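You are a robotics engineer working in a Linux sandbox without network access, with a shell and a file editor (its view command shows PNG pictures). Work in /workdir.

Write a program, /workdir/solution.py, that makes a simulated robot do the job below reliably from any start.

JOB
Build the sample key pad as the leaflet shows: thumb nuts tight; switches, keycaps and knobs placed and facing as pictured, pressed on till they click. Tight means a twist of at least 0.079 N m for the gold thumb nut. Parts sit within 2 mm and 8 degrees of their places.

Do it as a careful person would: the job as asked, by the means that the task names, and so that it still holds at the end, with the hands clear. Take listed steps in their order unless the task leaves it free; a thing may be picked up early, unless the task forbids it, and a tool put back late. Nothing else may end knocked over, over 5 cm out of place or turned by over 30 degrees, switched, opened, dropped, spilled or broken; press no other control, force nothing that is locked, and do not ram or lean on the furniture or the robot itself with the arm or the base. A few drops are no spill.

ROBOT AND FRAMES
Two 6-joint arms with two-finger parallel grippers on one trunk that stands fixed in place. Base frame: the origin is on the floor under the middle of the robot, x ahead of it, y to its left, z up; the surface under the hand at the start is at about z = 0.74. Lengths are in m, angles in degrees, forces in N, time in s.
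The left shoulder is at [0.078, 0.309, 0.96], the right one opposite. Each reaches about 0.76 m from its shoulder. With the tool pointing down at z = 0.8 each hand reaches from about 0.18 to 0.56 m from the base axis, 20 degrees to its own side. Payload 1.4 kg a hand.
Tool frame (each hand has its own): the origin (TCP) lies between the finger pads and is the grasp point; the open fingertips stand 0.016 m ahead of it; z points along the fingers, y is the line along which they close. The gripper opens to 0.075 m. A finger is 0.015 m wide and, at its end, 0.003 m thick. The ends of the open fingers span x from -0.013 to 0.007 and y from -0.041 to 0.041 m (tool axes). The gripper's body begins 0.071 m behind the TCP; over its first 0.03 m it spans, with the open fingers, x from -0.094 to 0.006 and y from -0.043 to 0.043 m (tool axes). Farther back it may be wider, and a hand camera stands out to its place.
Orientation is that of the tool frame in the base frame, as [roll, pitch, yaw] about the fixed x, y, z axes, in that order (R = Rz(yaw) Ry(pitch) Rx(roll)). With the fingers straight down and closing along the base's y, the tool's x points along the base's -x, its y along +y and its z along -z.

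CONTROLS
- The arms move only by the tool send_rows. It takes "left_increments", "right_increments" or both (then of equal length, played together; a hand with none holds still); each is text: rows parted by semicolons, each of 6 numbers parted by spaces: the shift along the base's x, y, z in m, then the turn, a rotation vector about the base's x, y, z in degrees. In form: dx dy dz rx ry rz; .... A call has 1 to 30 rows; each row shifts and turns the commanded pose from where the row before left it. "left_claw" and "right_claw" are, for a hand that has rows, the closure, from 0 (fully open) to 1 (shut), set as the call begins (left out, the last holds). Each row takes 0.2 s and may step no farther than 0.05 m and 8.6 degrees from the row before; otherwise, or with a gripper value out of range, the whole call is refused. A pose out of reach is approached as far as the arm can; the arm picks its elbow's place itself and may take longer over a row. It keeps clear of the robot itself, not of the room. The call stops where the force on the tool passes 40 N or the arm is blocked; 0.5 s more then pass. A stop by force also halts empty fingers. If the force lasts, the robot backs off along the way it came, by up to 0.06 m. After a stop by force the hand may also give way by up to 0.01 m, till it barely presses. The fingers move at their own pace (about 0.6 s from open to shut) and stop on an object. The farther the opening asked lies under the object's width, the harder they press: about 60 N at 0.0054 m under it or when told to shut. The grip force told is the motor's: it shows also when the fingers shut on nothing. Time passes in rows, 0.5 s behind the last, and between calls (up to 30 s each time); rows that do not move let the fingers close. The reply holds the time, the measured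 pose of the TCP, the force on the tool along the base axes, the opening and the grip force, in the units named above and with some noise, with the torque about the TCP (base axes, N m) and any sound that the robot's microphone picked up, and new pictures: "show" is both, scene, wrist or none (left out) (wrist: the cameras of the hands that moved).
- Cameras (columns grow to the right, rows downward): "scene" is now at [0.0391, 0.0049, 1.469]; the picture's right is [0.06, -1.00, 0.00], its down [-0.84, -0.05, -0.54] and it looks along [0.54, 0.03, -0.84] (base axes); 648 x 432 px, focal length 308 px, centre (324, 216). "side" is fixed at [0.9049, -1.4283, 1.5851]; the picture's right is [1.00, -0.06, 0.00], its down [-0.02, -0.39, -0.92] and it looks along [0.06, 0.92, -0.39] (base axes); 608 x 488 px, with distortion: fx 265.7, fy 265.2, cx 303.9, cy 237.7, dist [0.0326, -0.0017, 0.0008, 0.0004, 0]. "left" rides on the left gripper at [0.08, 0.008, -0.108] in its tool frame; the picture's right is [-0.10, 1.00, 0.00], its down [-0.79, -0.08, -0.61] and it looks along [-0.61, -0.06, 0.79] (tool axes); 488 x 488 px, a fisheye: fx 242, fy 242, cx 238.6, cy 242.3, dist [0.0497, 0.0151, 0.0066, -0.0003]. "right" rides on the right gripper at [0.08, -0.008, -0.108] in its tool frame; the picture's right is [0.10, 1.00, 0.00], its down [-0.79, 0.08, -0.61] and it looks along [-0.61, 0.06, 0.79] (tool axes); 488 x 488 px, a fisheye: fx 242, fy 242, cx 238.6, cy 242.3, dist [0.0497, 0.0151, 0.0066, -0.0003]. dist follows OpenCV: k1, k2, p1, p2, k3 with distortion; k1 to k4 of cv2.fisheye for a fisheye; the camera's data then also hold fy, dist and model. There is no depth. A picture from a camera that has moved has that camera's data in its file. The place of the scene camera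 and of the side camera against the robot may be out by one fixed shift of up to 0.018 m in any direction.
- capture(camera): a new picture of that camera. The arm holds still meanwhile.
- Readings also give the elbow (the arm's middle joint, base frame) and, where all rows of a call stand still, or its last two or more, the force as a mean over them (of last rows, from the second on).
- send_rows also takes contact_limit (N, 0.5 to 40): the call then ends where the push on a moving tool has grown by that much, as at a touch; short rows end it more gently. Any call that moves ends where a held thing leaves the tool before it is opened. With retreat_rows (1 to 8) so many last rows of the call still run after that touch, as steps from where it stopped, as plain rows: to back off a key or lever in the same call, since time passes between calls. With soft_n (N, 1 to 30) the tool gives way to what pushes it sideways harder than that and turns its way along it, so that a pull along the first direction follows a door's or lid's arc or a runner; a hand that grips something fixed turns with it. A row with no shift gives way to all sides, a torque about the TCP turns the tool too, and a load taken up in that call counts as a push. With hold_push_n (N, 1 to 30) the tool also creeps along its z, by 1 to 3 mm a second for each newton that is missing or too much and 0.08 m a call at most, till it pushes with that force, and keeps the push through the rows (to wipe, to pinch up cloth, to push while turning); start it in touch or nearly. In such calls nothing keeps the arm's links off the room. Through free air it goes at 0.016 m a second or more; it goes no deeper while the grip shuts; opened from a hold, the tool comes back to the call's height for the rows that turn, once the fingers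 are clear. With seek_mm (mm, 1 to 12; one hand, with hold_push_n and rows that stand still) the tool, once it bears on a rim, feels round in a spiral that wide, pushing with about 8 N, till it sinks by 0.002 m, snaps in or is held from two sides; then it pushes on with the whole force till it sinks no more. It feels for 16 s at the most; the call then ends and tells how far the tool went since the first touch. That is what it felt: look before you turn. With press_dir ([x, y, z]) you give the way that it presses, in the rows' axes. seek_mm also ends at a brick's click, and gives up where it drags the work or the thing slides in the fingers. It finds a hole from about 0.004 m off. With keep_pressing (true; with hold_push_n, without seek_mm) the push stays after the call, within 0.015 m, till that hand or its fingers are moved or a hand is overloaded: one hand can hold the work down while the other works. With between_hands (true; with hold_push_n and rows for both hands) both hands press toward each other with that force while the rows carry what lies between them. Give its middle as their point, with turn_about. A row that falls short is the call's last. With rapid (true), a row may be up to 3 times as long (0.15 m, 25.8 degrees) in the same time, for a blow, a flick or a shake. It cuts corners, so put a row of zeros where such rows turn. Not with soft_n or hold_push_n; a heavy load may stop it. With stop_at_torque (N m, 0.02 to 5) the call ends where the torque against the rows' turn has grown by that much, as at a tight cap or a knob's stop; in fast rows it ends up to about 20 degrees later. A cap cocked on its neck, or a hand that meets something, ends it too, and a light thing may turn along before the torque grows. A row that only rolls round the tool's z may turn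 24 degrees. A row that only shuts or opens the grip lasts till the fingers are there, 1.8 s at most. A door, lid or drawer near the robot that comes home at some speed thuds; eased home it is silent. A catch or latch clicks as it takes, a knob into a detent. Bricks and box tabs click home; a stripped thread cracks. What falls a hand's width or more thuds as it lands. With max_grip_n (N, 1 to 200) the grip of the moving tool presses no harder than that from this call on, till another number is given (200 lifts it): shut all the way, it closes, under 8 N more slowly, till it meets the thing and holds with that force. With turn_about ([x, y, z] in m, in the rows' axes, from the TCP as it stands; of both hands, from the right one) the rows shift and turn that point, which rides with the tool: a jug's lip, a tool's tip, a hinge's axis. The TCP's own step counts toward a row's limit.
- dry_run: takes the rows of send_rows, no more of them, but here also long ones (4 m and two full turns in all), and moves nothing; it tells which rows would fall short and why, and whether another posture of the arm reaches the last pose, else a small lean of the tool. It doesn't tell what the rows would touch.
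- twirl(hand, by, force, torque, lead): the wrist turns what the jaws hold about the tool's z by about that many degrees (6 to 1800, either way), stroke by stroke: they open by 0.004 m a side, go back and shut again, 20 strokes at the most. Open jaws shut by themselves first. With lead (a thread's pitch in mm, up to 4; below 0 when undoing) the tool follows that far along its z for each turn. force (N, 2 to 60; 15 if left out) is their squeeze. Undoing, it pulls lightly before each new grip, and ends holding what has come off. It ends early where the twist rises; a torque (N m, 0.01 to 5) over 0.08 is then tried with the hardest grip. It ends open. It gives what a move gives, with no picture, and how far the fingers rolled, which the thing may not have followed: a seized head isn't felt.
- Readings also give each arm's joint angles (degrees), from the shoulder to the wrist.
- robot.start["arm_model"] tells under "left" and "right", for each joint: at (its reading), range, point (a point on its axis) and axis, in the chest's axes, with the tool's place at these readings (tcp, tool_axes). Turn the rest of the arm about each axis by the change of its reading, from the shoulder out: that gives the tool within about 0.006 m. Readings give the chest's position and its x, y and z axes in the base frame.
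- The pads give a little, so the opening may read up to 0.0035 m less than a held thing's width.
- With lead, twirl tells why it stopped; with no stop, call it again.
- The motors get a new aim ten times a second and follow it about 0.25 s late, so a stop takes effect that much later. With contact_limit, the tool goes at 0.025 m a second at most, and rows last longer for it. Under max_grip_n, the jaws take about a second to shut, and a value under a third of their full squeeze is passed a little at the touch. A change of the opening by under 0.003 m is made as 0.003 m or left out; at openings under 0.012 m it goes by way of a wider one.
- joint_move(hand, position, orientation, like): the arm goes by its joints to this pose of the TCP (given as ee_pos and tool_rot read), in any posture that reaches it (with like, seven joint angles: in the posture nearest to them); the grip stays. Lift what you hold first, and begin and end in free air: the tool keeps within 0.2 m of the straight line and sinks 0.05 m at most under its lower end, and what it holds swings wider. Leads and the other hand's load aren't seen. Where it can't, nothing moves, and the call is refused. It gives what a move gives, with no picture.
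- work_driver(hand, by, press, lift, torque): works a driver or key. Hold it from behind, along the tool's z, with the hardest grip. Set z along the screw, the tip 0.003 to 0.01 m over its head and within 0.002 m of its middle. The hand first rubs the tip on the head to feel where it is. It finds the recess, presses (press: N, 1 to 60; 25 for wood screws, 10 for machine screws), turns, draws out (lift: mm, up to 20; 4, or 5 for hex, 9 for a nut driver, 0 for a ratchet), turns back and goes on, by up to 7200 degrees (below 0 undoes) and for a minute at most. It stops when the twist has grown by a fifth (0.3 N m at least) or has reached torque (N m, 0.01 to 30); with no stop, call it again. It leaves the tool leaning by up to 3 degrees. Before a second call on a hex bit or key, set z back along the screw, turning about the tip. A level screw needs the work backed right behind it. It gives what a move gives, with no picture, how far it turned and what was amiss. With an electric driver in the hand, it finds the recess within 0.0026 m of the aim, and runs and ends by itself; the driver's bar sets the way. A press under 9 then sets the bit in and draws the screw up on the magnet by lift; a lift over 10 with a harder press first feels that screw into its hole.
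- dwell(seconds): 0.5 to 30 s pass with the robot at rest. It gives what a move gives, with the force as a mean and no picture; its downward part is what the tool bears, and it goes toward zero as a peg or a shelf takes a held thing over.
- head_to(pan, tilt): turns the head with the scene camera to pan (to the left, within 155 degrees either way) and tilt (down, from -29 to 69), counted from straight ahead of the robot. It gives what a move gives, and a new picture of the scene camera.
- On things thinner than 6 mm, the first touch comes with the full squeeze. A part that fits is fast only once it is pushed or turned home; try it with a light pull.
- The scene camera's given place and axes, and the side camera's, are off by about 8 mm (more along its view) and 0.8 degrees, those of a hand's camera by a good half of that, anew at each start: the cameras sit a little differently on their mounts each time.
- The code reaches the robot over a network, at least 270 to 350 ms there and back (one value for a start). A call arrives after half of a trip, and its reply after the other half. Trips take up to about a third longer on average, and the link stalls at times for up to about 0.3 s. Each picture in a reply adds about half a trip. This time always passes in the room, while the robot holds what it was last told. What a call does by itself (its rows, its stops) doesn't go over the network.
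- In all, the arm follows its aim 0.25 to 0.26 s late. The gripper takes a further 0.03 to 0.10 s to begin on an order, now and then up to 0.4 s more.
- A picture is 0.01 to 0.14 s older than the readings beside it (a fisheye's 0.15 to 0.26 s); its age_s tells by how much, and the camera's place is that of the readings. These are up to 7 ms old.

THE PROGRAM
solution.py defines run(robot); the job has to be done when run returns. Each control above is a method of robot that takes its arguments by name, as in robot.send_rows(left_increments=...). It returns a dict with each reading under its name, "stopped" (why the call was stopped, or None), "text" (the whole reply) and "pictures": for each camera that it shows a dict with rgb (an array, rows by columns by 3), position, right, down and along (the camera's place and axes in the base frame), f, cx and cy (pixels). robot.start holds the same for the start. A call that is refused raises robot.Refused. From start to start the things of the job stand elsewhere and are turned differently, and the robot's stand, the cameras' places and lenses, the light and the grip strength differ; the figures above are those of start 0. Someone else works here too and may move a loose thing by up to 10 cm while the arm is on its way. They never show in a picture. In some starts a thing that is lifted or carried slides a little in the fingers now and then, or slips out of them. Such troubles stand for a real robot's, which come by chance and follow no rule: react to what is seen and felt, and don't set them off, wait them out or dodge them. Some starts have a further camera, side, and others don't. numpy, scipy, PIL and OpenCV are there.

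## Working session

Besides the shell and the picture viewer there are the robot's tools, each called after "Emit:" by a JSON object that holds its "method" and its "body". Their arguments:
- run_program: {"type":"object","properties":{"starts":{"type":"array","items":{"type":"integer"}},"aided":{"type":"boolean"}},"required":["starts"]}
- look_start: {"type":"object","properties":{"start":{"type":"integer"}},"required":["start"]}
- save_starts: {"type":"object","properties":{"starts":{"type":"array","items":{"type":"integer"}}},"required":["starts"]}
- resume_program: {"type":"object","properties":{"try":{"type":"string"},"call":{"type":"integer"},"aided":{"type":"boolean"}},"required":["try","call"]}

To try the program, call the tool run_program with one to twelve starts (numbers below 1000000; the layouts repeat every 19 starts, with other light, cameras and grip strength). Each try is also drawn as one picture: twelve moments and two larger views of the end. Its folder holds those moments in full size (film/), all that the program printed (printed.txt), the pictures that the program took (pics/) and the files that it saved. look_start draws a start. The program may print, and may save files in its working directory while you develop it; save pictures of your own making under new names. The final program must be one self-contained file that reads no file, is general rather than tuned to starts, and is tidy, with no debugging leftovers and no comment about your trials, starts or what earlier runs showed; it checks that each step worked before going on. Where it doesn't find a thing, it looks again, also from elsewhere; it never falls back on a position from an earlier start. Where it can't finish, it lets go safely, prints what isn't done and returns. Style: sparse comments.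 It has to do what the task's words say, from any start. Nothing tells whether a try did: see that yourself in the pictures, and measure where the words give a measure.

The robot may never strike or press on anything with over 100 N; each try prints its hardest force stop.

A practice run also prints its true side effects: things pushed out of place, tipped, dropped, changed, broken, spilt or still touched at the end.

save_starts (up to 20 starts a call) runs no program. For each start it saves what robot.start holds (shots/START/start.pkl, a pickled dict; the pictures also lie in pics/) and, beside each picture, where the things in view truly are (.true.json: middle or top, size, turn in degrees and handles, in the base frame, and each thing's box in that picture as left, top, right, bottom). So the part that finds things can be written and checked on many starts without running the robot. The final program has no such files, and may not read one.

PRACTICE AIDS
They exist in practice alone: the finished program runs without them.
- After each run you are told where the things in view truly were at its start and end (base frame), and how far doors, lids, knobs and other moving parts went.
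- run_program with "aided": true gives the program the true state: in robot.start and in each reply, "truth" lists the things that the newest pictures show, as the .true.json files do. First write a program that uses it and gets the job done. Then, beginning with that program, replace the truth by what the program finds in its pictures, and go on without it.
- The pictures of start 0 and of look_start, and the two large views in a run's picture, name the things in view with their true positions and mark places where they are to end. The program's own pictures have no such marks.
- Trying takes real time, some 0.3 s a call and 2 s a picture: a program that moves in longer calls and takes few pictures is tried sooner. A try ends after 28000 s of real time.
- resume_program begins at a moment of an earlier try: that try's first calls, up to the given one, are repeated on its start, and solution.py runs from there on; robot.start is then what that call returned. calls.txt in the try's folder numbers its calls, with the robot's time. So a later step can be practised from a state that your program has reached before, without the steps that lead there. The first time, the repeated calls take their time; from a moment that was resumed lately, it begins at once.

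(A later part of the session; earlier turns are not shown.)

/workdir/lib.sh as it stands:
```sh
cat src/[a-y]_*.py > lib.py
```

```bash
cd /workdir; ls; wc -l src/*; cat build.sh mk.sh
```

```text
__pycache__
a1.py
a2.py
a3.py
a4.py
a5.py
an1.py
an10.py
an11.py
an12.py
an2.py
an3.py
an4.py
an5.py
an6.py
an7.py
an8.py
an9.py
build.sh
dev.py
ds.py
dv.py
e.py
e1.py
e2.py
e3.py
e4.py
ed.py
exp
exp_head.py
f.sh
fit_base.pkl
fit_board.pkl
fit_plate.pkl
fitdims.py
ft.py
g1.py
geo.py
kin.py
lay.py
lib.py
lib.sh
lib_old.py
mk.sh
mkset.py
mod0.py
o1
o1.txt
o2
o2.txt
padviews.pkl
pics
pk.py
qs.py
runs
set.pkl
shots
sm.py
small.pkl
solution.py
src
src_043
src_046
src_051
src_054
src_old
st.py
start0
t1.py
t10.py
t2.py
t3.py
t4.py
t5.py
t6.py
t7.py
t8.py
t9.py
tab.py
tm.py
tw.py
v
vz.py
   91 src/a_geo.py
  180 src/b_shapes.py
  168 src/c_view.py
  293 src/d_arm.py
   62 src/e_world.py
  133 src/f_plan.py
  195 src/f_things.py
  295 src/g_bench.py
  223 src/h_hands.py
  393 src/i_job.py
    9 src/z_run.py
 2042 total
#!/bin/sh
# build.sh [experiment.py]: with an experiment -> dev build, without -> the final file
sh lib.sh
if [ -n "$1" ]; then cat lib.py dev.py "$1" > solution.py; else cat lib.py src/z_run.py > solution.py; fi
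python3 -m py_compile solution.py
#!/bin/sh
# mk.sh UNTIL [run/ck_NN] [extra.py]: dev build that stops before step UNTIL (0..16; 99 = all)
sh lib.sh
{ cat lib.py dev.py exp/trace.py; echo "UNTIL = $1"; if [ -n "$2" ]; then echo "RESUME = '/workdir/runs/$2.pkl'"; else echo "RESUME = None"; fi; [ -n "$3" ] && cat "$3"; } > solution.py
python3 -m py_compile solution.py
```

```bash
cd /workdir; cat f.sh; ls runs/054_start152 | head -40; . ./f.sh; f 054_start152 310 326 260
```

```text
f () 
{ 
    awk -v a=$2 -v b=$3 '{n=substr($1,2)+0} n>=a && n<=b' runs/$1/dev.txt | grep -v "checkpoint" | cut -c1-${4:-165}
}
calls.txt
ck_00.pkl
ck_01.pkl
ck_02.pkl
ck_03.pkl
ck_04.pkl
ck_05.pkl
ck_06.pkl
ck_07.pkl
ck_08.pkl
ck_09.pkl
ck_10.pkl
ck_11.pkl
ck_12.pkl
ck_13.pkl
ck_14.pkl
ck_15.pkl
dev.txt
film
film.png
log.pkl
pics
printed.txt
sent.pkl
solution.py
[311 697s]     held q ['0.59', '0.60'] [-0.4  0.3  0.3  0.4  0.5 -0.3]
[311 697s]     pad ('q 0.57', array([ 0.6, -1.7,  0.4,  0. , -0.3, -0.9]))
[311 697s]   sight  vis 17.6 layer [-0.1 -0.  -0. ] part [-1.3  2.6 17.6  0.5  1.3  0.5]
[312 701s]   peck aim [0. 4. 0.] landed [-0.2  3.3 -0.1] over rim 0.4 Fz 8.2
[313 701s]     held q ['0.42', '0.42'] [-0.1 -0.  -0.   0.   0.2 -0.3]
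[313 701s]     pad ('q 0.58', array([-0.6,  1.3, -0.4,  0. , -0.1,  0.4]))
[313 701s]     pad ('q 0.55', array([-0. ,  0.1,  0.8,  0. , -0.4, -0. ]))
[313 701s]   sight T vis 4.9 layer [-0.2  0.1 -0.1] part [ 0.5  2.1  4.  -0.2  0.9 -0.6]
[314 705s]   peck aim [0.1 4.2 0. ] landed [ 0.8  4.9 -0.2] over rim -0.1 Fz 7.3
[315 705s]     held q ['0.46', '0.47'] [ 0.1 -0.2 -0.  -0.2 -0.1  0.5]
[315 705s]     pad ('q 0.57', array([-0.2,  0.2,  0. , -0. ,  0. , -0. ]))
[315 705s]     pad ('q 0.54', array([-0.1,  0.1,  0.7, -0. , -0.2, -0. ]))
[315 705s]   sight T vis 4.7 layer [-0.2  0.1 -0. ] part [ 1.1  4.5  4.  -0.1 -0.5  0.3]
[316 709s]   peck aim [-0.2 -0.1  0. ] landed [-0.6  0.6 -0. ] over rim -1.0 Fz 7.4
[317 710s]   press 11 Fz 12.4 moved [-1.  -0.4 -0.6]
[318 710s]     held q ['0.40', '0.40'] [ 0.3  0.1 -0.2  0.2  0.   0.9]
[318 710s]     pad ('q 0.55', array([ 0.1, -0.9, -0.2,  0. , -0.1,  0. ]))
[318 710s]     pad ('q 0.53', array([ 0.1,  0.1,  0.7, -0. , -0.4,  0. ]))
[318 710s]   sight T vis 3.2 layer [-0.1  0.  -0.1] part [-0.   0.6  2.5 -0.   0.2  0.9]
[319 713s]   press 11 Fz 12.7 moved [-0.8 -0.6 -0.1]
[320 715s]   press 18 Fz 20.4 moved [-0.4  0.2 -0.5]
[321 717s]    >> send_rows stopped in row 6 (left hand): the force on the tool passed its limit at 40 N (the readings are from after the stop); the commanded pose is now the measured one
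[322 718s]   press 24 Fz 0.4 moved [ 0.4 -0.   1.4]
[323 720s]   press 5 Fz 4.6 moved [ 0.2  0.2 -3.2]
[324 720s]     held q ['0.39', '0.41'] [ 0.5 -0.2 -0.  -0.1 -0.4 -0.8]
[324 720s]     pad ('q 0.55', array([ 0. ,  0.1,  0.3,  0. ,  0.3, -0.2]))
[324 720s]     pad ('q 0.53', array([-0. ,  0.1,  0.7, -0. , -0.4,  0.1]))
[324 720s]   sight  vis 0.2 layer [-0.1 -0.  -0.1] part [ 0.7 -0.4 -0.6 -0.1 -0.7  0.3]
```

```bash
cd /workdir; . ./f.sh; f 054_start160 118 140 240; echo ....; f 054_start160 236 242 240; echo ...; f 054_start160 334 380 200
```

```text
[126 259s] bearings right [ 0.64 -0.17  0.99 -1.23 -3.09 -0.86] missing ['yellow switch'] sightings 97 misfit [ 4.36 19.73]
[126 259s] === STEP board None 0
[126 259s] plan board tilt 27 left at [386. 510. 769.] swing -31 tilt 27 clash 0 direct
[132 276s]   confirm board False pics 4 q 0.31 moved [0. 0. 0. 0. 0. 0.]
[132 276s]   SEARCH board
....
[239 447s]   STUCK cannot find the board
[239 447s] === STEP board None 0
[239 447s]   SEARCH board
...
[337 597s]   STUCK cannot find the board
[337 597s] === STEP board None 0
[337 597s]   SEARCH board
[359 632s]   found board [0.33 0.52 0.75] tilt 0 [([0.357, 0.509, 0.75], 95.0, 0)]
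[359 632s] plan board tilt 0 left at [331. 545. 759.] swing -35 tilt 0 clash 0 direct
[361 638s]   confirm board True pics 1 q 0.75 moved [ 2.7  0.7  1.2  0.6 -0.5  0.2]
[363 642s]     try q 0.71 arm [ 0.9  0.6 -0.5] fit [-0.2  0.2  0.2]
[363 642s]   grip miss [ 0.8  0.8 -0.2] q 0.71 floor 0.9 tip 5.2
[366 646s]     held q ['0.67', '0.67'] [-0.  -0.1  0.   0.7 -0.3 -0. ]
[366 646s]   grip True w 10.7 off [-1.3 -0.1  0.1 -0.3  0.9  0. ]
[370 655s]     held q ['0.74', '0.74'] [ 0.   0.  -0.  -0.4  0.1 -0. ]
[370 655s]     pad ('q 0.74', array([-1.4,  0.8,  2. , -0. ,  0.5,  0.3]))
[370 655s]   sight  vis 26.2 layer [0. 0. 0.] part [ -0.4 -46.1  26.2  -0.4  -0.1  -0.4]
[372 660s]   peck aim [0. 0. 0.] landed [1.7 1.9 0. ] over rim -0.1 Fz 2.9
[373 664s]   peck aim [-0.9 -1.  -0. ] landed [-1.2 -1.6 -0. ] over rim 0.2 Fz 3.9
[374 667s]   peck aim [-0.3 -0.2  0. ] landed [ 0.4 -0.1 -0.1] over rim -6.3 Fz 0.4
[376 669s]     held q ['0.68', '0.68'] [ 0.  -0.  -0.1  0.4 -0.4  0. ]
[380 674s]   sits board True q 0.71 [ 0.  -0.2 -0.1  0.4  0.1 -0.1] [([0.331, -0.001, 0.766], 89.0, 0)] [([0.33, -0.002, 0.755], 89.0, 0)]
[380 674s] === STEP plate None 0
[380 674s] plan plate tilt 0 left at [500. 471. 771.] swing 54 tilt 0 clash 22 direct
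```

```bash
cd /workdir; cat src/f_things.py src/g_bench.py
```

```text
# ---------------------------------------------------------------- the parts

ARROW = np.array([[0, -3.4], [1, 0], [0, 3.4]])
SYMBOLS = dict(white=[ARROW * [-4.5, 1] + [x, 0] for x in (0, 4.3)], green=[ARROW * [6.8, 1] - [2.9, 0]],
               orange=[square(2.5, 6.8, x) for x in (-1.95, 1.95)],
               grey=[ARROW * [5.9, 1] - [3.6, 0], square(2, 6.8, 2.7)])
SWITCHES, CAPS = ('red', 'brown', 'blue', 'yellow'), ('white', 'green', 'orange', 'grey')
FACE = np.stack(np.meshgrid(*[np.linspace(-5.5, 5.5, 23)] * 2), -1)
PATCH = np.array(list(product(np.arange(-17, 17.1, 1.1), repeat=2))) * MM
# In mm: the heights of its middle, of the fingertips on it and of its top, and its width where it is gripped.
# In degrees: the turn between grips, and the tilts at which it can lie. In N: its weight.
Kind = namedtuple('Kind', 'middle tips top width period rests weight')
KINDS = dict(base=Kind(7, 2.5, DECK, 50, 180, [0], 5.7), board=Kind(5, 2.2, BOARD_THICK, 12, 90, [0], .3),
             plate=Kind(3, .5, PLATE_THICK, 46, 180, [0], .6), nut=Kind(7.5, .8, 13.8, 13.5, 15, [0, 90, 180], 0),
             switch=Kind(7.5, 5.5, 10.8, 15.4, 90, [0, 76, 90, 145], 0),
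             cap=Kind(5.5, .8, 10.5, 18, 90, [0, 90, 180], 0), knob=Kind(8, .8, 16, 18, 15, [0, 90, 180], 0))
GRIP_SPOTS = dict(base=(0, -20, 20), board=SHAFTS, plate=(0, -20, 20))


def upright(T, z=TABLE):
    return pose([T[0, 3], T[1, 3], z], rz(yaw_of(T)))


def colours(view, T, points):
    """The picture's colours at points of a thing (mm), and whether the hand leaves each in sight."""
    X = carry(T, np.asarray(points, float) * MM)
    uv = view.project(X)
    shown = view.inside(uv) & ~hidden(view.hand, X, MM)
    return view.sample(smoothed(view), uv[:, None])[:, 0], shown


def patch(view, middle):
    """A grid of points across the line of sight about this one, their tints, and whether each is in sight."""
    across = unit(np.cross(middle, [0, 1, 0]))
    X = middle + PATCH @ [across, np.cross(unit(middle), across)]
    c, shown = colours(view, np.eye(4), X / MM)
    return X, tint(c / bench_colour(view)), shown


def label_side(view, T):
    """Above zero if the base's white label shows where this pose has it, below if it shows opposite."""
    spots = np.array([[x, -22, DECK] for x in range(-72, -25, 4)])
    (a, seen_a), (b, seen_b) = (colours(view, T, spots * [s, s, 1]) for s in (1, -1))
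    white = [np.median(c[s, 2] / c[s, 0]) > .6 if s.sum() > 2 else None for c, s in ((a, seen_a), (b, seen_b))]
    return sum(sign * (2 * w - 1) for sign, w in zip((1, -1), white) if w is not None)


def symbol(colour):
    image = np.zeros((89, 89), np.float32)
    for outline in SYMBOLS[colour]:
        cv2.fillConvexPoly(image, (outline * 8 + 44).round().astype(np.int32), -1 if colour == 'white' else 1)
    return cv2.GaussianBlur(image, (0, 0), 5)[::4, ::4].ravel()


class Thing:
    """A part. T is where it lies (None if unknown or in a hand); seat is its place on the base, once fitted."""

    def __init__(self, kind, colour=None):
        self.kind, self.colour, self.name = kind, colour, (colour + ' ' if colour else '') + kind
        self.shape, self.spec, self.long = SHAPES[kind], KINDS[kind], kind in LENGTHS
        self.corners, self.middle = self.shape.corners(), self.spec.middle * MM * UP
        self.outline = self.shape.points[::7 if self.long else 12]
        self.opening = (self.spec.width + (16 if self.spec.width > 20 else 12)) * MM
        self.symmetry = 180 if colour == 'orange' else dict(switch=90, nut=1, knob=1).get(kind, 360)
        self.T = self.mark = self.seat = None
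        self.missed, self.decoys = [], []

    @property
    def place(self):
        return carry(self.T, self.middle)

    @property
    def tipped(self):
        return not self.long and tilt_of(self.T) > 30

    def rests(self, T):
        self.T = T
        if self.kind in ('board', 'plate') or self.tipped:
            self.mark = Landmark(T, LOOSE)
        else:
            self.mark = Landmark(upright(T), FLAT if self.long else STANDING)

    def rest(self, tilt):
        """The tilt at which it comes to lie if let go at this one."""
        return min(self.spec.rests, key=lambda rest: abs(rest - tilt))

    def lying(self, point, R):
        """The pose with this turn in which it lies at the point."""
        return pose(point - [*(R @ self.middle)[:2], (self.corners @ R[2]).min()], R)

    def aligned(self, T, like):
        """Of the poses in which it looks the same as at T, the one nearest to like."""
        return T @ pose(R=rz(-round(yaw_of(inv(like) @ T) / self.symmetry) * self.symmetry))

    def seen(self, view, fit, floor=TABLE):
        """Its pose by a fit. A picture hardly tells how far off a small part is, but that lies on the floor given."""
        if self.T is not None and self.T[:3, 2] @ (view.eye @ fit.T)[:3, 2] > .9:
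            fit.T = self.aligned(fit.T, inv(view.eye) @ self.T)
        T = view.eye @ fit.T
        ray = unit(carry(T, self.middle) - view.eye[:3, 3])
        low = floor - carry(T, self.corners)[:, 2].min()
        return T if self.long else pose(ray * low * ray[2] / (ray[2] ** 2 + .06)) @ T

    def regions(self, view, T):
        """The tints that show on its body, on a switch's foot and stem, and round about it."""
        X, tints, shown = patch(view, carry(T, self.middle))
        solids = moved(self.shape.solids, T)
        core, exact, grown, wide = (depths(solids, X, grow * MM) for grow in (-.7, 0, 1, 3.5))
        body = int(self.kind == 'switch')
        masks = [core[k] < np.delete(grown, k, 0).min(0, initial=9) for k in (body, 0)]
        masks += [exact.argmin(0) > 1, (grown.min(0) > 9) & (wide.min(0) < 9)]
        return [tints[mask & shown] for mask in masks] if shown[masks[0]].sum() > .5 * masks[0].sum() else None

    def centred(self, view, point):
        """The place on the bench under the middle of what shows near the point in its colour, or black."""
        eye = view.eye
        for _ in range(2):
            X, tints, shown = patch(view, carry(inv(eye), point + self.middle))
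            own = (unlike(tints, self.colour) < 10) | (tints[:, 0] < -.7) & (self.kind == 'switch')
            own &= shown & (np.hypot(*PATCH.T) < .014)
            if own.any():
                ray = eye[:3, :3] @ X[own].mean(0)
                point = eye[:3, 3] + ray * (TABLE + self.middle[2] - eye[2, 3]) / ray[2] - self.middle
        return point

    def judge(self, view, fit):
        """How well a fit bears out this small part. Turns a keycap's fit the way its symbol points."""
        regions = self.regions(view, fit.T)
        if regions is None or fit.count < 20:
            return 0
        body, foot, stem, around = regions
        score = fit.quality + .05 - .5 * (unlike(body, self.colour) > 10).mean() - \
            .5 * (unlike(around, self.colour) < 9).sum() / (len(around) + 1)
        tilt = tilt_of(view.eye @ fit.T)
        score -= .04 * (tilt > 30) + .01 * max(0, abs(tilt - self.rest(tilt)) - 8)
        if self.kind == 'switch':
            not_black = (foot[:, 0] > -.6) | (unlike(foot, self.colour) < 10)
            pale = np.hypot(*(stem[:, 1:] - NEUTRAL).T) < .75 * np.median(np.hypot(*(body[:, 1:] - NEUTRAL).T))
            return score - .4 * not_black.sum() / (len(foot) + 20) + .2 * (pale.sum() + 2) / (len(stem) + 4) - .1
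        if tilt > 30 or unit(inv(fit.T)[:3, 3])[2] < .42:
            return score - .04 - .15 * (tilt > 150)
        face = np.dstack([FACE, np.full((23, 23), self.spec.top)]).reshape(-1, 3)
        c, shown = colours(view, fit.T, face * ([1, 1, 1] if self.kind == 'cap' else [.7, .7, 1]))
        if shown.mean() < .8:
            return 0
        light = np.log(c[:, 2] + 6)
        if self.kind != 'cap':
            return score + .1 - min(.5, 2.5 * light[shown].std())
        turns = [np.rot90(np.arange(23 * 23).reshape(23, 23), -k).ravel() for k in range(4)]
        match = [np.corrcoef(light[shown], symbol(self.colour)[i][shown])[0, 1]
                 for i in turns[:2 if self.colour == 'orange' else 4]]
        fit.T = fit.T @ pose(R=rz(90 * np.argmax(match)))
        return score + .8 * (np.nan_to_num(max(match)) - .8)

    def identify(self, view, point, tilts):
        """The score and the fit of this small part near the point, however it is turned."""
        fits, eye = [], inv(view.eye)
        point = self.centred(view, point) if any(tilts) else point
        for tilt in tilts:
            sigma = spread(3, 7) if tilt else spread(3, .3, 8, 1.5)
            for yaw in range(0, 360, 20) if tilt % 180 else range(0, self.spec.period, 23):
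                T = eye @ self.lying(point, rz(yaw) @ ry(tilt))
                fit = view.locate(self.shape, T, sigma, view.hand, 1 if tilt else 2)
                fits.append((self.judge(view, fit), fit))
        return max(fits, key=lambda f: f[0])

    def grips(self, T):
        """The tool poses, in its own frame, in which to grip it when it lies at T; each with a cost."""
        tipped = not self.long and tilt_of(T) > 30
        middle, level = self.middle if self.long else .0075 * UP, np.eye(4)
        if tipped:
            place = carry(T, self.middle)
            middle = (place[2] - TABLE) * UP
            level = inv(T) @ pose(place - middle, rz(yaw_of(T @ pose(R=rz(90))) - 90))
        spots, wide = GRIP_SPOTS.get(self.kind, [0]), self.spec.width > 20
        for x, heading, pitch, roll in product(spots, range(0, 360, 180 if tipped else self.spec.period),
                                               (0, 15, 30, 42, 49, 53, -15, -30), (0, -7, 7) if wide else [0]):
            for twist in (0, -15, 15, -30, 30) if self.kind in ('switch', 'cap') and pitch > 40 and not tipped else [0]:
                R = facing(heading + twist, pitch, roll)
                low = (self.spec.tips if self.long or not (pitch or tipped) else .8) * MM
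                low -= min(R[2, 0] * corner for corner in (4.5 * MM, -7.3 * MM))
                tip = middle + [x * MM, 0, 0] + R[:, 2] * (low - middle[2]) / R[2, 2]
                cost = .3 * abs(pitch) + 4 * max(0, pitch - 44) + .5 * abs(x - spots[0]) + 4 * abs(roll) + abs(twist)
                yield cost, level @ pose(tip - R @ TIP, R)

    def squared(self, G):
        """The grip G once the shutting fingers have turned the part square to them."""
        askew = np.degrees(np.arctan2(G[1, 1], G[0, 1]))
        return pose(R=rz(round(askew / self.spec.period) * self.spec.period - askew)) @ G if self.spec.period == 90 else G

    def raised(self, P, height):
        """The tool pose P, drawn back off it."""
        return pose(height * (self.T[:3, 2] if self.long else UP)) @ P


# ---------------------------------------------------------------- finding things

SURVEY = [(.40, .32, .91, 0, 0, 0), (.52, .38, .91, 0, 15, 0), (.56, .22, .91, -10, 25, 0),
          (.50, .04, .90, -80, 0, 20), (.36, -.02, .89, -80, 0, 0), (.38, .12, .89, -10, 0, -10)]
GOOD = .62


def hand_points(width):
    """Points on the fingers, on the gripper's body and on its camera, in the tool frame."""
    rings = ((16, -5.3, 2.7), (8, -11.4, 4.2), (0, -17.4, 5.6), (-11, -25.6, 7.6), (-30, -32.7, 14.8), (-50, -58, 22))
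    fingers = [(x, side * (width / MM / 2 + out), z) for z, far, thick in rings
               for x in np.linspace(far, 6.5, 5) for out in (0, thick) for side in (-1, 1)]
    body = list(product(range(-94, 10, 17), range(-45, 46, 15), [-71]))
    return np.array(fingers + body + list(product((45, 65, 85), (-25, 0, 25), (-95, -125)))) * MM


class Bench:
    """What is known of the bench, and the looking and moving about that tell it."""

    def __init__(self, robot):
        self.arms, self.ready = [Arm(robot, 'left'), Arm(robot, 'right')], []
        self.calibration = Calibration(self.arms)
        self.base, self.board, self.plate = self.long = [Thing(kind) for kind in LENGTHS]
        self.small = [Thing('cap', c) for c in CAPS] + [Thing('switch', c) for c in SWITCHES] + \
            [Thing(*kind) for kind in (('nut', 'gold'), ('knob', 'silver')) * 2]
        self.tops = np.where(GRID[..., 0] < .18, .13, .08).astype(np.float32)

    def lying_about(self, but=None):
        return [t for t in self.long + self.small if t.T is not None and t is not but]

    def solids(self, view, things):
        return [s for t in things for s in moved(t.shape.solids, inv(view.eye) @ t.T)]

    def heights(self, but=None):
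        """How high things stand over each cell: the parts as known, all else as carved out of the pictures."""
        for thing in self.lying_about():
            if not thing.long or abs(thing.T[2, 3] - TABLE) < .004 and tilt_of(thing.T) < 3:
                self.tops[footprint(carry(thing.T, thing.corners), .008 if thing.long else .011)] = 0
        parts = np.zeros_like(self.tops)
        bodies = [carry(t.T, s[2]) for t in self.lying_about(but) for s in t.shape.solids]
        for V in sorted(bodies, key=lambda V: V[:, 2].max()):
            cv2.fillConvexPoly(parts, grid_hull(V), max(V[:, 2].max() - TABLE, .002))
        own = but is not None and but.T is not None and footprint(carry(but.T, but.corners), .004)
        return np.maximum(parts, np.where(own, np.float32(0), self.tops))

    def travel(self, arm, T, claw=None):
        """Up, across and down to T, no higher than what is on the way calls for. The other arm makes room."""
        self.park(self.arms[arm is self.arms[0]])
        self.cross(arm, T, claw)

    def cross(self, arm, T, claw=None):
        tops = TABLE + cv2.dilate(self.heights(), disc(.01))
        points = hand_points(max(arm.width, claw or 0))
        if arm.held:
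            points = np.vstack([points, carry(arm.hold, arm.held.outline)])
        for attempt in range(3):
            now, way = arm.tool(), [T]
            if np.hypot(*(T - now)[:2, 3]) > .015 or np.linalg.norm(offset(now, T)[3:]) > .15:
                for level in TABLE + np.arange(.04, .2, .012):
                    a, b = arm.above(now, level), arm.above(T, level)
                    start = arm.solve(a, arm.q)
                    X = np.array([carry(arm.tool(q), points) for q in arm.path(arm.q if start is None else start, b, .03)])
                    if (X[..., 2] - tops[cells(X)]).min() > .012:
                        break
                way = [S for S, end in ((a, now), (b, T)) if not close(S, end, 2, 1)] + way
            try:
                return arm.go(*way, step=.04 / (1 + attempt), claw=claw)
            except Stuck:
                if attempt == 2 or not arm.stopped or arm.dropped():
                    raise

    def park(self, arm):
        T = pose([.26, arm.sign * .42, .97], facing(arm.sign * 20))
        if np.linalg.norm((arm.tool() - T)[:3, 3]) > .04:
            self.cross(arm, T)

    def tour(self, arm):
        views = []
        for x, y, z, heading, pitch, roll in SURVEY:
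            T = pose([x, y * arm.sign, z], facing(heading * arm.sign, pitch, roll * arm.sign))
            if arm.reaches(T) is not None:
                self.travel(arm, T, None if arm.held else OPEN)
                views.append(arm.steady_snap())
        return views

    def look(self, arm, point, swing=0, lean=0, height=.23):
        """A list with a picture of the point, or none if the arm has no such view of it."""
        T = arm.viewpoint(point, swing, lean, height)
        if T is None:
            return []
        self.travel(arm, T, None if arm.held else OPEN)
        return [arm.steady_snap()]

    def spot_long(self, view, thing):
        """The best fit of a long part anywhere in the picture, or None."""
        bare = thing is self.base and self.board.seat is None
        kinds = LENGTHS if thing is self.base and not bare else [thing.kind]
        poses = [T for T in Plan(view).long_parts(*kinds) if not bare or label_side(view, T) >= 0]
        for rolls in ([0], [-30, -15, 15, 30])[:2 - (thing is self.base)]:
            fits = [view.locate(thing.shape, T @ pose(R=rx(roll)), spread(4, 5, 3, 4 if len(kinds) == 1 else 10), view.hand)
                    for T in poses for roll in rolls]
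            fits = [f for f in fits if f.quality > (GOOD if len(kinds) == 1 else .5)
                    and (not bare or label_side(view, f.T) > 0)]
            if fits:
                return max(fits, key=lambda f: f.quality)
        return None

    def spot_small(self, views, things, least=GOOD, reach=.38, tipped=False, area=None):
        """Look for these small parts at the spots of their colours, nearest first."""
        spots, tried = [], []
        for view in views:
            plan = Plan(view, 7 * MM, self.solids(view, [t for t in self.long if t.T is not None]))
            spots += [(np.linalg.norm(point - plan.eye[:3, 3]), strength, view, colour, point)
                      for colour in {t.colour for t in things} for strength, point in plan.blobs(colour, least < GOOD)
                      if area is None or area[cells(point)]]
        for far, _, view, colour, point in sorted(spots, key=lambda s: s[0] - .3 * s[1]):
            thing = next((t for t in things if t.colour == colour and t.T is None), None)
            if thing is None or far > reach or sum(c == colour and apart(p, point) < .012 for c, p in tried) > 1:
                continue
            others = [t.place for t in self.small if t.T is not None]
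            if any(apart(p, point) < .01 for p in others + thing.decoys) or len(tried) > (12 if tipped else 150):
                continue
            tried.append((colour, point))
            score, fit = thing.identify(view, point, thing.spec.rests if tipped else [0])
            T = thing.seen(view, fit)
            if score > least and all(apart(p, T[:3, 3]) > .012 for p in others):
                thing.rests(T)

    def recalibrate(self, rounds=2, scale=12):
        self.calibration.solve(rounds, scale)
        for thing in self.lying_about():
            thing.T = thing.mark.T

    def calibrate(self, views, gate):
        """Find the long parts in the pictures and fit the arms' errors to them. One off by the gate has been moved."""
        things, seen = [t for t in self.long if t.seat is None], set()
        for view in views:
            for thing in things:
                fit = self.spot_long(view, thing)
                if fit:
                    if thing.T is None or not close(thing.T, view.eye @ fit.T, gate, 15):
                        thing.rests(view.eye @ fit.T)
                    self.calibration.add(view, thing.mark, fit)
                    seen.add((view, thing))
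        for scale in (1e4, 300):
            self.recalibrate(2, scale)
        for sigma in (spread(4, 1.5), spread(2, .7)):
            for view, thing in product(views, things):
                if thing.T is not None and (view, thing) not in seen:
                    fit = view.locate(thing.shape, inv(view.eye) @ thing.T, sigma, view.hand)
                    if fit.quality > GOOD and fit.count > 100:
                        self.calibration.add(view, thing.mark, fit)
                        seen.add((view, thing))
            self.recalibrate(3)

    def survey(self, views):
        """Find the small parts in the pictures, fit the arms' errors to them too, and map what else stands about."""
        seen = set()
        for sigma in (spread(4, .5, 5, 2), spread(2, .3, 4, 1)):
            self.spot_small(views, [t for t in self.small if t.T is None and t.seat is None])
            for view, thing in product(views, self.lying_about()):
                if not thing.long and (view, thing) not in seen and np.linalg.norm(thing.place - view.eye[:3, 3]) < .3:
                    fit = view.locate(thing.shape, inv(view.eye) @ thing.T, sigma, view.hand, 2)
                    if fit.quality > .55 and fit.count > 60:
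                        self.calibration.add(view, thing.mark, fit)
                        seen.add((view, thing))
            self.recalibrate(3)
        self.map(views)

    def map(self, views):
        for view in views:
            Plan(view).carve(self.tops, self.solids(view, self.lying_about()))

    def hunt(self, thing, views):
        """Look more closely at the patches of a long part's colour till it is found. Returns the new pictures."""
        extra, tried = [], []
        patches = [(c, v.arm) for v in views for c in Plan(v).patches(thing.kind) if 250 < len(c) < 3500]
        for patch, arm in sorted(patches, key=lambda p: abs(len(p[0]) - 2100)):
            point = np.r_[patch.mean(0), TABLE]
            if sum(apart(point, p) < .06 for p in tried) < 2 and len(tried) < 8:
                tried.append(point)
                extra += self.look(arm, point, (0, -60)[len(tried) % 2], height=.26)
                if extra and self.spot_long(extra[-1], thing):
                    break
        return extra

    def get_bearings(self, arm):
        """Look over this arm's side of the bench and calibrate the arm on what lies there."""
        views = self.tour(arm)
        arm.find_fingers(views)
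        for thing in self.long:
            if thing.T is None and thing.seat is None and not any(self.spot_long(v, thing) for v in views):
                views += self.hunt(thing, views)
        self.calibrate(views, 55)
        looks = [(self.plate, -80, 0), (self.plate, 30, 25), (self.board, 60, 0), (self.board, -50, 20),
                 (self.base, 70, 15), (self.base, 0, -10), (self.base, -70, 0), (self.base, -30, 25)]
        near = [v for thing, swing, lean in looks if thing.T is not None and apart(thing.place, arm.pivots[0]) < .66
                for v in self.look(arm, thing.place, swing, lean, .19)]
        self.calibrate(near, 30)
        arm.find_fingers(views + near)
        self.survey(views + near)
        self.ready.append(arm)

    def spot(self, views, thing, thorough):
        """Whether a thing that was lost shows in these pictures."""
        self.map(views)
        for view in views:
            fit = thing.long and self.spot_long(view, thing)
            if fit:
                thing.rests(view.eye @ fit.T)
        for least, tipped in ((GOOD, False), (GOOD, True), (.5, False), (.5, True))[:4 if thorough else 2]:
            if thing.T is None and not thing.long:
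                self.spot_small(views, [thing], least, .4, tipped)
                if thing.T is not None and not self.second_look(thing):
                    thing.decoys.append(thing.place)
                    thing.T = None
        return thing.T is not None

    def second_look(self, thing):
        """Whether the small part shows at the same place from other sides, as a picture of one would not."""
        arm, point = self.spotter(thing.place), thing.place * [1, 1, 0] + TABLE * UP
        for swing in (45, -45, 100, -100):
            for view in self.look(arm, point, swing, 0, .21):
                score, fit = thing.identify(view, point, thing.spec.rests[1:] if thing.tipped else [0])
                if score > .52 and apart(carry(thing.seen(view, fit), thing.middle), point) < .012:
                    return True
        return False

    def census(self, views, area):
        """Take note of the small parts that show in the area but were not known to lie there."""
        self.map(views)
        loose = [t for t in self.small if t.seat is None]
        strangers = list({t.name: Thing(t.kind, t.colour) for t in loose}.values())
        for tipped in (False, True):
            self.spot_small(views, strangers, .55, tipped=tipped, area=area)
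        for new in strangers:
            if new.T is not None:
                alike = [t for t in loose if t.name == new.name]
                min(alike, key=lambda t: 0 if t.T is None else apart(t.place, new.place)).rests(new.T)

    def spotter(self, point):
        return min(self.ready, key=lambda arm: apart(arm.pivots[0], point) - bool(arm.held))

    def search(self, thing, last=None):
        """Find a thing: near where it was last, else anywhere on the bench, and again from other sides."""
        thing.T, thing.decoys = None, thing.decoys[-3:]
        arms = [arm for arm in self.ready if arm.held] or self.ready
        if last is not None:
            arm = self.spotter(last)
            for swing, height in ((0, .22), (70, .26), (-70, .26)):
                if self.spot(self.look(arm, last, swing, 0, height), thing, False):
                    return
        for arm in arms:
            views = self.tour(arm)
            if self.spot(views + (self.hunt(thing, views) if thing.long else []), thing, False):
                return
        for arm, x in product(arms, (.3, .47, .64)):
            views = [v for y in (.44, .26, .08) for v in self.look(arm, np.array([x, y * arm.sign, TABLE]), 60 - 200 * y)]
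            if self.spot(views, thing, True):
                return
        thing.decoys = []
        raise Stuck('cannot find the ' + thing.name)

    def see(self, view, thing, sigma):
        """A fit of the thing near where it is believed to be."""
        near = [t for t in self.lying_about(thing) if t.long or apart(t.place, thing.place) < .12]
        if thing.tipped or thing in (self.board, self.plate):
            sigma = np.r_[[sigma[0]] * 3, [sigma[5]] * 3]
        return view.locate(thing.shape, inv(view.eye) @ thing.T, sigma, view.hand + self.solids(view, near))

    def confirm(self, arm, thing):
        """Look at the thing under the hand till a picture bears out the one before. Returns whether it is there."""
        for misses in range(4):
            view = arm.snap()
            fit = self.see(view, thing, spread(4, .4, 3 if thing.long else 6, 1.5))
            score = fit.quality
            if not thing.long:
                score = thing.judge(view, fit)
                for tilts in ([0], thing.spec.rests[1:])[:misses]:
                    if score < .55:
                        score, fit = max((score, fit), thing.identify(view, thing.place * [1, 1, 0] + TABLE * UP, tilts),
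                                         key=lambda f: f[0])
            if score > .5 - .04 * misses:
                T = thing.seen(view, fit)
                if close(thing.T, T, 4, 6):
                    if not close(thing.mark.T, T, 7, 8):
                        thing.rests(T)
                    self.calibration.add(view, thing.mark, fit)
                    self.recalibrate(1)
                    thing.T = thing.seen(view, fit)
                    return True
                thing.T = T
        return False
```

```bash
cd /workdir; cat src/h_hands.py src/z_run.py
```

```text
# ---------------------------------------------------------------- picking up and putting down

ANCHORS = np.array([[.36, .24], [.36, -.24], [.41, 0], [.45, .15], [.45, -.15], [.3, .38], [.3, -.38]])
FEEL = .007  # how far from its believed height the fingertips feel for the bench
SIGHT = np.linspace([2, 0, 9], [80, 0, -108], 20)[2:17] * MM  # from a part in the fingers to the camera
SPOTS = GRID[40:200:4, 40:-40:4].reshape(-1, 2)


def room_map(blocked):
    """The distance of each cell from the nearest blocked one."""
    return cv2.distanceTransform((~blocked).astype(np.uint8), cv2.DIST_L2, 3) * CELL


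def fingertip(T, width):
    """The height of the lowest corner of the open fingers."""
    return carry(T, list(product((-.0053, .0065), (-width / 2, width / 2), [TIP[2]])))[:, 2].min()


def rights(arm, G):
    """True if a tipped part in this grip can be stood up without the hand meeting the bench, else None."""
    return carry(G, BODY)[:, 2].min() > 0 or None


class Handler(Bench):
    """Gets things into a hand, by way of a free spot on the bench where one grip will not do."""

    def __init__(self, robot):
        super().__init__(robot)
        self.reserved = np.zeros(GRID.shape[:2], bool)

    def clash_meter(self, thing):
        """A function that tells how badly the hand, opened for the thing, runs into others or looks past them."""
        tops, points = self.heights(thing), hand_points(thing.opening)
        maps = [(TABLE + cv2.dilate(tops, disc(margin)), weight) for margin, weight in ((.002, 6), (.006, 1))]

        def clash(P):
            X, line = carry(P, points), carry(P, SIGHT)
            hiding = 0 if thing.long else np.clip(12 * (TABLE + 1.2 * tops[cells(line)] - line[:, 2]).max() / MM, 0, 150)
            return hiding + sum(weight * max(0, (level[cells(X)] - X[:, 2]).max() / MM) for level, weight in maps)
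        return clash

    def holds(self, thing, T, clash, goal_for=None):
        """(cost, arm, grip) for each way to grip the thing at T, or only those that suit a goal."""
        for (cost, G), arm in product(thing.grips(T), self.ready):
            P = T @ G
            if goal_for and goal_for(arm, G) is None:
                continue
            q = arm.reaches(P)
            if q is not None and arm.reaches(lifted(P, .028), 2) is not None:
                missed = sum(close(P, M, 8, 10) for M in thing.missed)
                cost += clash(P) + .5 * max(0, 25 - arm.slack(q)) + 1.5 * max(0, 50 - np.degrees(q[2]))
                if cost < 250:
                    yield cost + 60 * missed, arm, G

    def landings(self, thing, tilt):
        """Free places on the bench for the thing with this tilt, turned every way."""
        room = room_map((self.heights(thing) > 0) | self.reserved)
        for yaw in range(0, 360, 15 if thing.long else 30):
            T = thing.lying(TABLE * UP, rz(yaw) @ ry(tilt))
            free = room[cells(SPOTS[:, None] + carry(T, thing.outline)[:, :2])].min(1)
            merits = np.minimum(free, .03) - .12 * np.linalg.norm(SPOTS - ANCHORS[:, None], axis=2)
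            for k in set(np.where(free > .008, merits, -9).argmax(1)):
                if free[k] > .008:
                    yield (.03 - min(free[k], .03)) / MM, pose([*SPOTS[k], 0]) @ T

    def staging(self, thing, holds, clash, goal_for=None):
        """(arm, grip, place) to put the thing where a grip suits the goal, or at least to stand it up further."""
        now = holds[0][1].tool() @ holds[0][1].hold if thing.T is None else thing.T
        tilt = tilt_of(now) if not thing.long and tilt_of(now) > 30 else 0
        stages = list(product([r for r in thing.spec.rests if r < max(tilt - 40, 1)], (0, 12, 22) if tilt else [0]))
        best = np.inf, None, None, None
        for rest, lean in stages + ([(thing.rest(tilt), 0)] if tilt > 60 else []):
            toll, later = lean + rest / 3 + 100 * (rest > max(tilt - 40, 1)), {}
            then = None if rest > 120 else rights if rest else None if tilt else goal_for
            landings = list(self.landings(thing, rest + lean)) if toll < best[0] else []
            for (cost, arm, G), (k, (tight, T)) in product(holds[:40], enumerate(landings)):
                P = T @ thing.squared(G)
                cost += toll + tight + 60 * apart(T[:3, 3], now[:3, 3])
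                if cost + later.get(k, 0) > best[0] - 3 or not arm.may_reach(P):
                    continue
                cost += clash(P)
                if cost > best[0] - 3 or arm.reaches(P, 8) is None or arm.reaches(lifted(P, .025)) is None:
                    continue
                if then and k not in later:
                    there = thing.lying(carry(T, thing.middle) * [1, 1, 0] + TABLE * UP, T[:3, :3] @ ry(-lean))
                    later[k] = min((h[0] for h in islice(self.holds(thing, there, clash, then), 4)), default=np.inf)
                best = min(best, (cost + later.get(k, 0), arm, G, T), key=lambda b: b[0])
        return best

    def plan(self, thing, goal_for):
        """(arm, grip, place on the way or None) for the thing's next move."""
        clash = self.clash_meter(thing)
        if thing.tipped and tilt_of(thing.T) > 160:  # on its head, it can be rolled over any of its sides
            thing.rests(min((thing.T @ pose(R=rz(a)) for a in range(0, 180, max(thing.spec.period, 45))),
                            key=lambda T: min((h[0] for h in self.holds(thing, T, clash)), default=np.inf)))
        holds = sorted(self.holds(thing, thing.T, clash), key=lambda h: h[0])
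        direct = next((h for h in holds if goal_for and not thing.tipped and goal_for(*h[1:]) is not None), (np.inf,))
        if holds and direct[0] > holds[0][0] + 40:
            staged = self.staging(thing, holds, clash, goal_for)
            if staged[0] + 30 < direct[0]:
                return staged[1:]
        if direct[0] == np.inf:
            thing.T, thing.missed = None, []
            raise Stuck('no hand can get at the ' + thing.name)
        return direct[1], direct[2], None

    def fetch(self, thing, goal_for=None):
        """Get the thing into a hand so that goal_for(arm, grip) has a goal for it. Without that, only move it aside."""
        for _ in range(12):
            if thing.T is None:
                self.search(thing)
            arm, G, landing = self.plan(thing, goal_for)
            goal = goal_for(arm, G) if landing is None else None
            if self.pick(arm, thing, G):
                if landing is None:
                    return arm, goal
                self.put(arm, landing)
                if goal_for is None:
                    return arm, landing
        raise Stuck('cannot get hold of the ' + thing.name)

    def pick(self, arm, thing, G):
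        """Returns whether the thing is in the hand; if not, where it lies has been seen anew."""
        planned = thing.T
        opening = thing.opening + .006 * (not close(G, thing.squared(G), 9, 5))
        self.travel(arm, thing.raised(planned @ G, .026), opening)
        if not self.confirm(arm, thing):
            thing.decoys += [thing.place] * any(apart(thing.place, M[:3, 3]) < .01 for M in thing.missed)
            thing.missed.append(thing.T)
            self.search(thing, thing.place)
            return False
        if not close(planned, thing.T, 8, 8):
            return False
        aim, floor = np.zeros(3), TABLE if thing.long else None
        for attempt in range(6):
            P = thing.T @ G
            sink = 0 if floor else fingertip(P, opening) - TABLE + FEEL
            arm.go(thing.raised(P, .012), pose(aim) @ lifted(P, -sink), step=.004)
            if not floor and fingertip(arm.tool(), opening) < TABLE + FEEL:
                floor = fingertip(arm.tool(), opening)
                thing.T = lifted(thing.T, floor - TABLE)
            view = arm.snap()
            fit = self.see(view, thing, spread(3, .3, 2, .4) if sink else spread(1.5, .3, 2, .7))
            if fit.count > 25:
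                if fit.quality < .3:
                    break
                thing.T = thing.seen(view, fit, floor or TABLE)
            miss = carry(thing.T @ G, TIP) - carry(arm.tool(), TIP)
            if floor and np.abs(miss / MM / [2.5, 2.5, 1.4]).max() < 1 + .1 * attempt:
                if self.grip(arm, thing, G):
                    return True
                break
            aim += .4 * (carry(P, TIP) - carry(arm.tool(), TIP)).clip(-.003, .003) * [1, 1, not sink]
        thing.missed.append(P)
        arm.jaws(opening)
        arm.go(thing.raised(P, .026), step=.008)
        return False

    def grip(self, arm, thing, G):
        """Shut the fingers, which centre and square the thing, and lift it."""
        error = offset(np.eye(4), inv(arm.tool()) @ thing.T @ G) * [1, 0, 1, 0, 1, 0]
        arm.jaws(0)
        if not -3.5 < arm.width / MM - thing.spec.width < 1.5:
            return False
        self.heights()
        away = thing.raised(arm.tool(), .022)
        arm.held, thing.T = thing, None
        arm.hold = arm.taken = nudge(np.eye(4), error) @ inv(thing.squared(G))
        arm.go(away, step=.008)
        self.see_held(arm.snap())
        return True

    def see_held(self, view):
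        """See how the thing sits in the fingers now. Returns its solids in the camera's frame."""
        arm, thing = view.arm, view.arm.held
        if arm.dropped():
            raise Stuck('the %s slipped out' % thing.name)
        tilt = 3 if thing.spec.period == 90 else .3  # the fingers hide what would tell the tilt of a round part
        sigmas = (spread(1.5, 1.5), spread(4, 6)) if thing.long else \
            (spread(1.2, tilt / 4, 1.5, .4), spread(2.5, tilt, 3, 1))
        fit, slid = (view.locate(thing.shape, arm.grip @ arm.taken, sigma, view.hand) for sigma in sigmas)
        if slid.quality > max(fit.quality + .1, .33) and slid.count > .8 * fit.count:
            arm.hold = arm.taken = thing.aligned(inv(arm.grip) @ slid.T, arm.hold)
        elif fit.quality > .33:
            arm.hold = thing.aligned(inv(arm.grip) @ fit.T, arm.hold)
        return moved(thing.shape.solids, arm.grip @ arm.hold)

    def let_go(self, arm):
        thing, arm.held = arm.held, None
        arm.relax()
        arm.jaws(thing.opening)
        arm.go(lifted(arm.tool(), .026), step=.008)

    def put(self, arm, T):
        thing = arm.held
        self.travel(arm, lifted(T @ inv(arm.hold), .018))
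        self.see_held(arm.snap())
        arm.go(lifted(T @ inv(arm.hold), .008), lifted(T @ inv(arm.hold), -.005), step=.004)
        there = arm.tool() @ arm.hold
        if there[2, 3] - T[2, 3] > .006:
            self.tops[footprint(carry(T, thing.corners), .004)] = .02
            raise Stuck('something is in the way of the ' + thing.name)
        self.let_go(arm)
        thing.rests(thing.lying(carry(there, thing.middle) * [1, 1, 0] + TABLE * UP,
                                rz(yaw_of(there @ pose(R=rz(90))) - 90) @ ry(thing.rest(tilt_of(T)))))
        if not self.confirm(arm, thing):
            self.search(thing, thing.place)

    def recover(self):
        """After a mishap: put down what a hand still holds, and find what it has lost."""
        for arm in self.arms:
            thing = arm.held
            if arm.dropped():
                arm.held = None
                self.search(thing, carry(arm.tool(), TIP) * [1, 1, 0] + TABLE * UP)
            elif thing:
                arm.go(arm.above(arm.tool(), arm.tool()[2, 3] + .02), step=.008)
                landing = self.staging(thing, [(0, arm, inv(arm.hold))], self.clash_meter(thing))[3]
                if landing is None:
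                    raise Stuck('no room to put down the ' + thing.name)
                self.put(arm, landing)


def run(robot):
    job = Job(robot)
    job.build()
    job.finish()
    left = job.flaws + [(colour + ' ' if colour else '') + kind for kind, colour, _ in job.steps]
    if left:
        print('Not done:', ', '.join(left))
```

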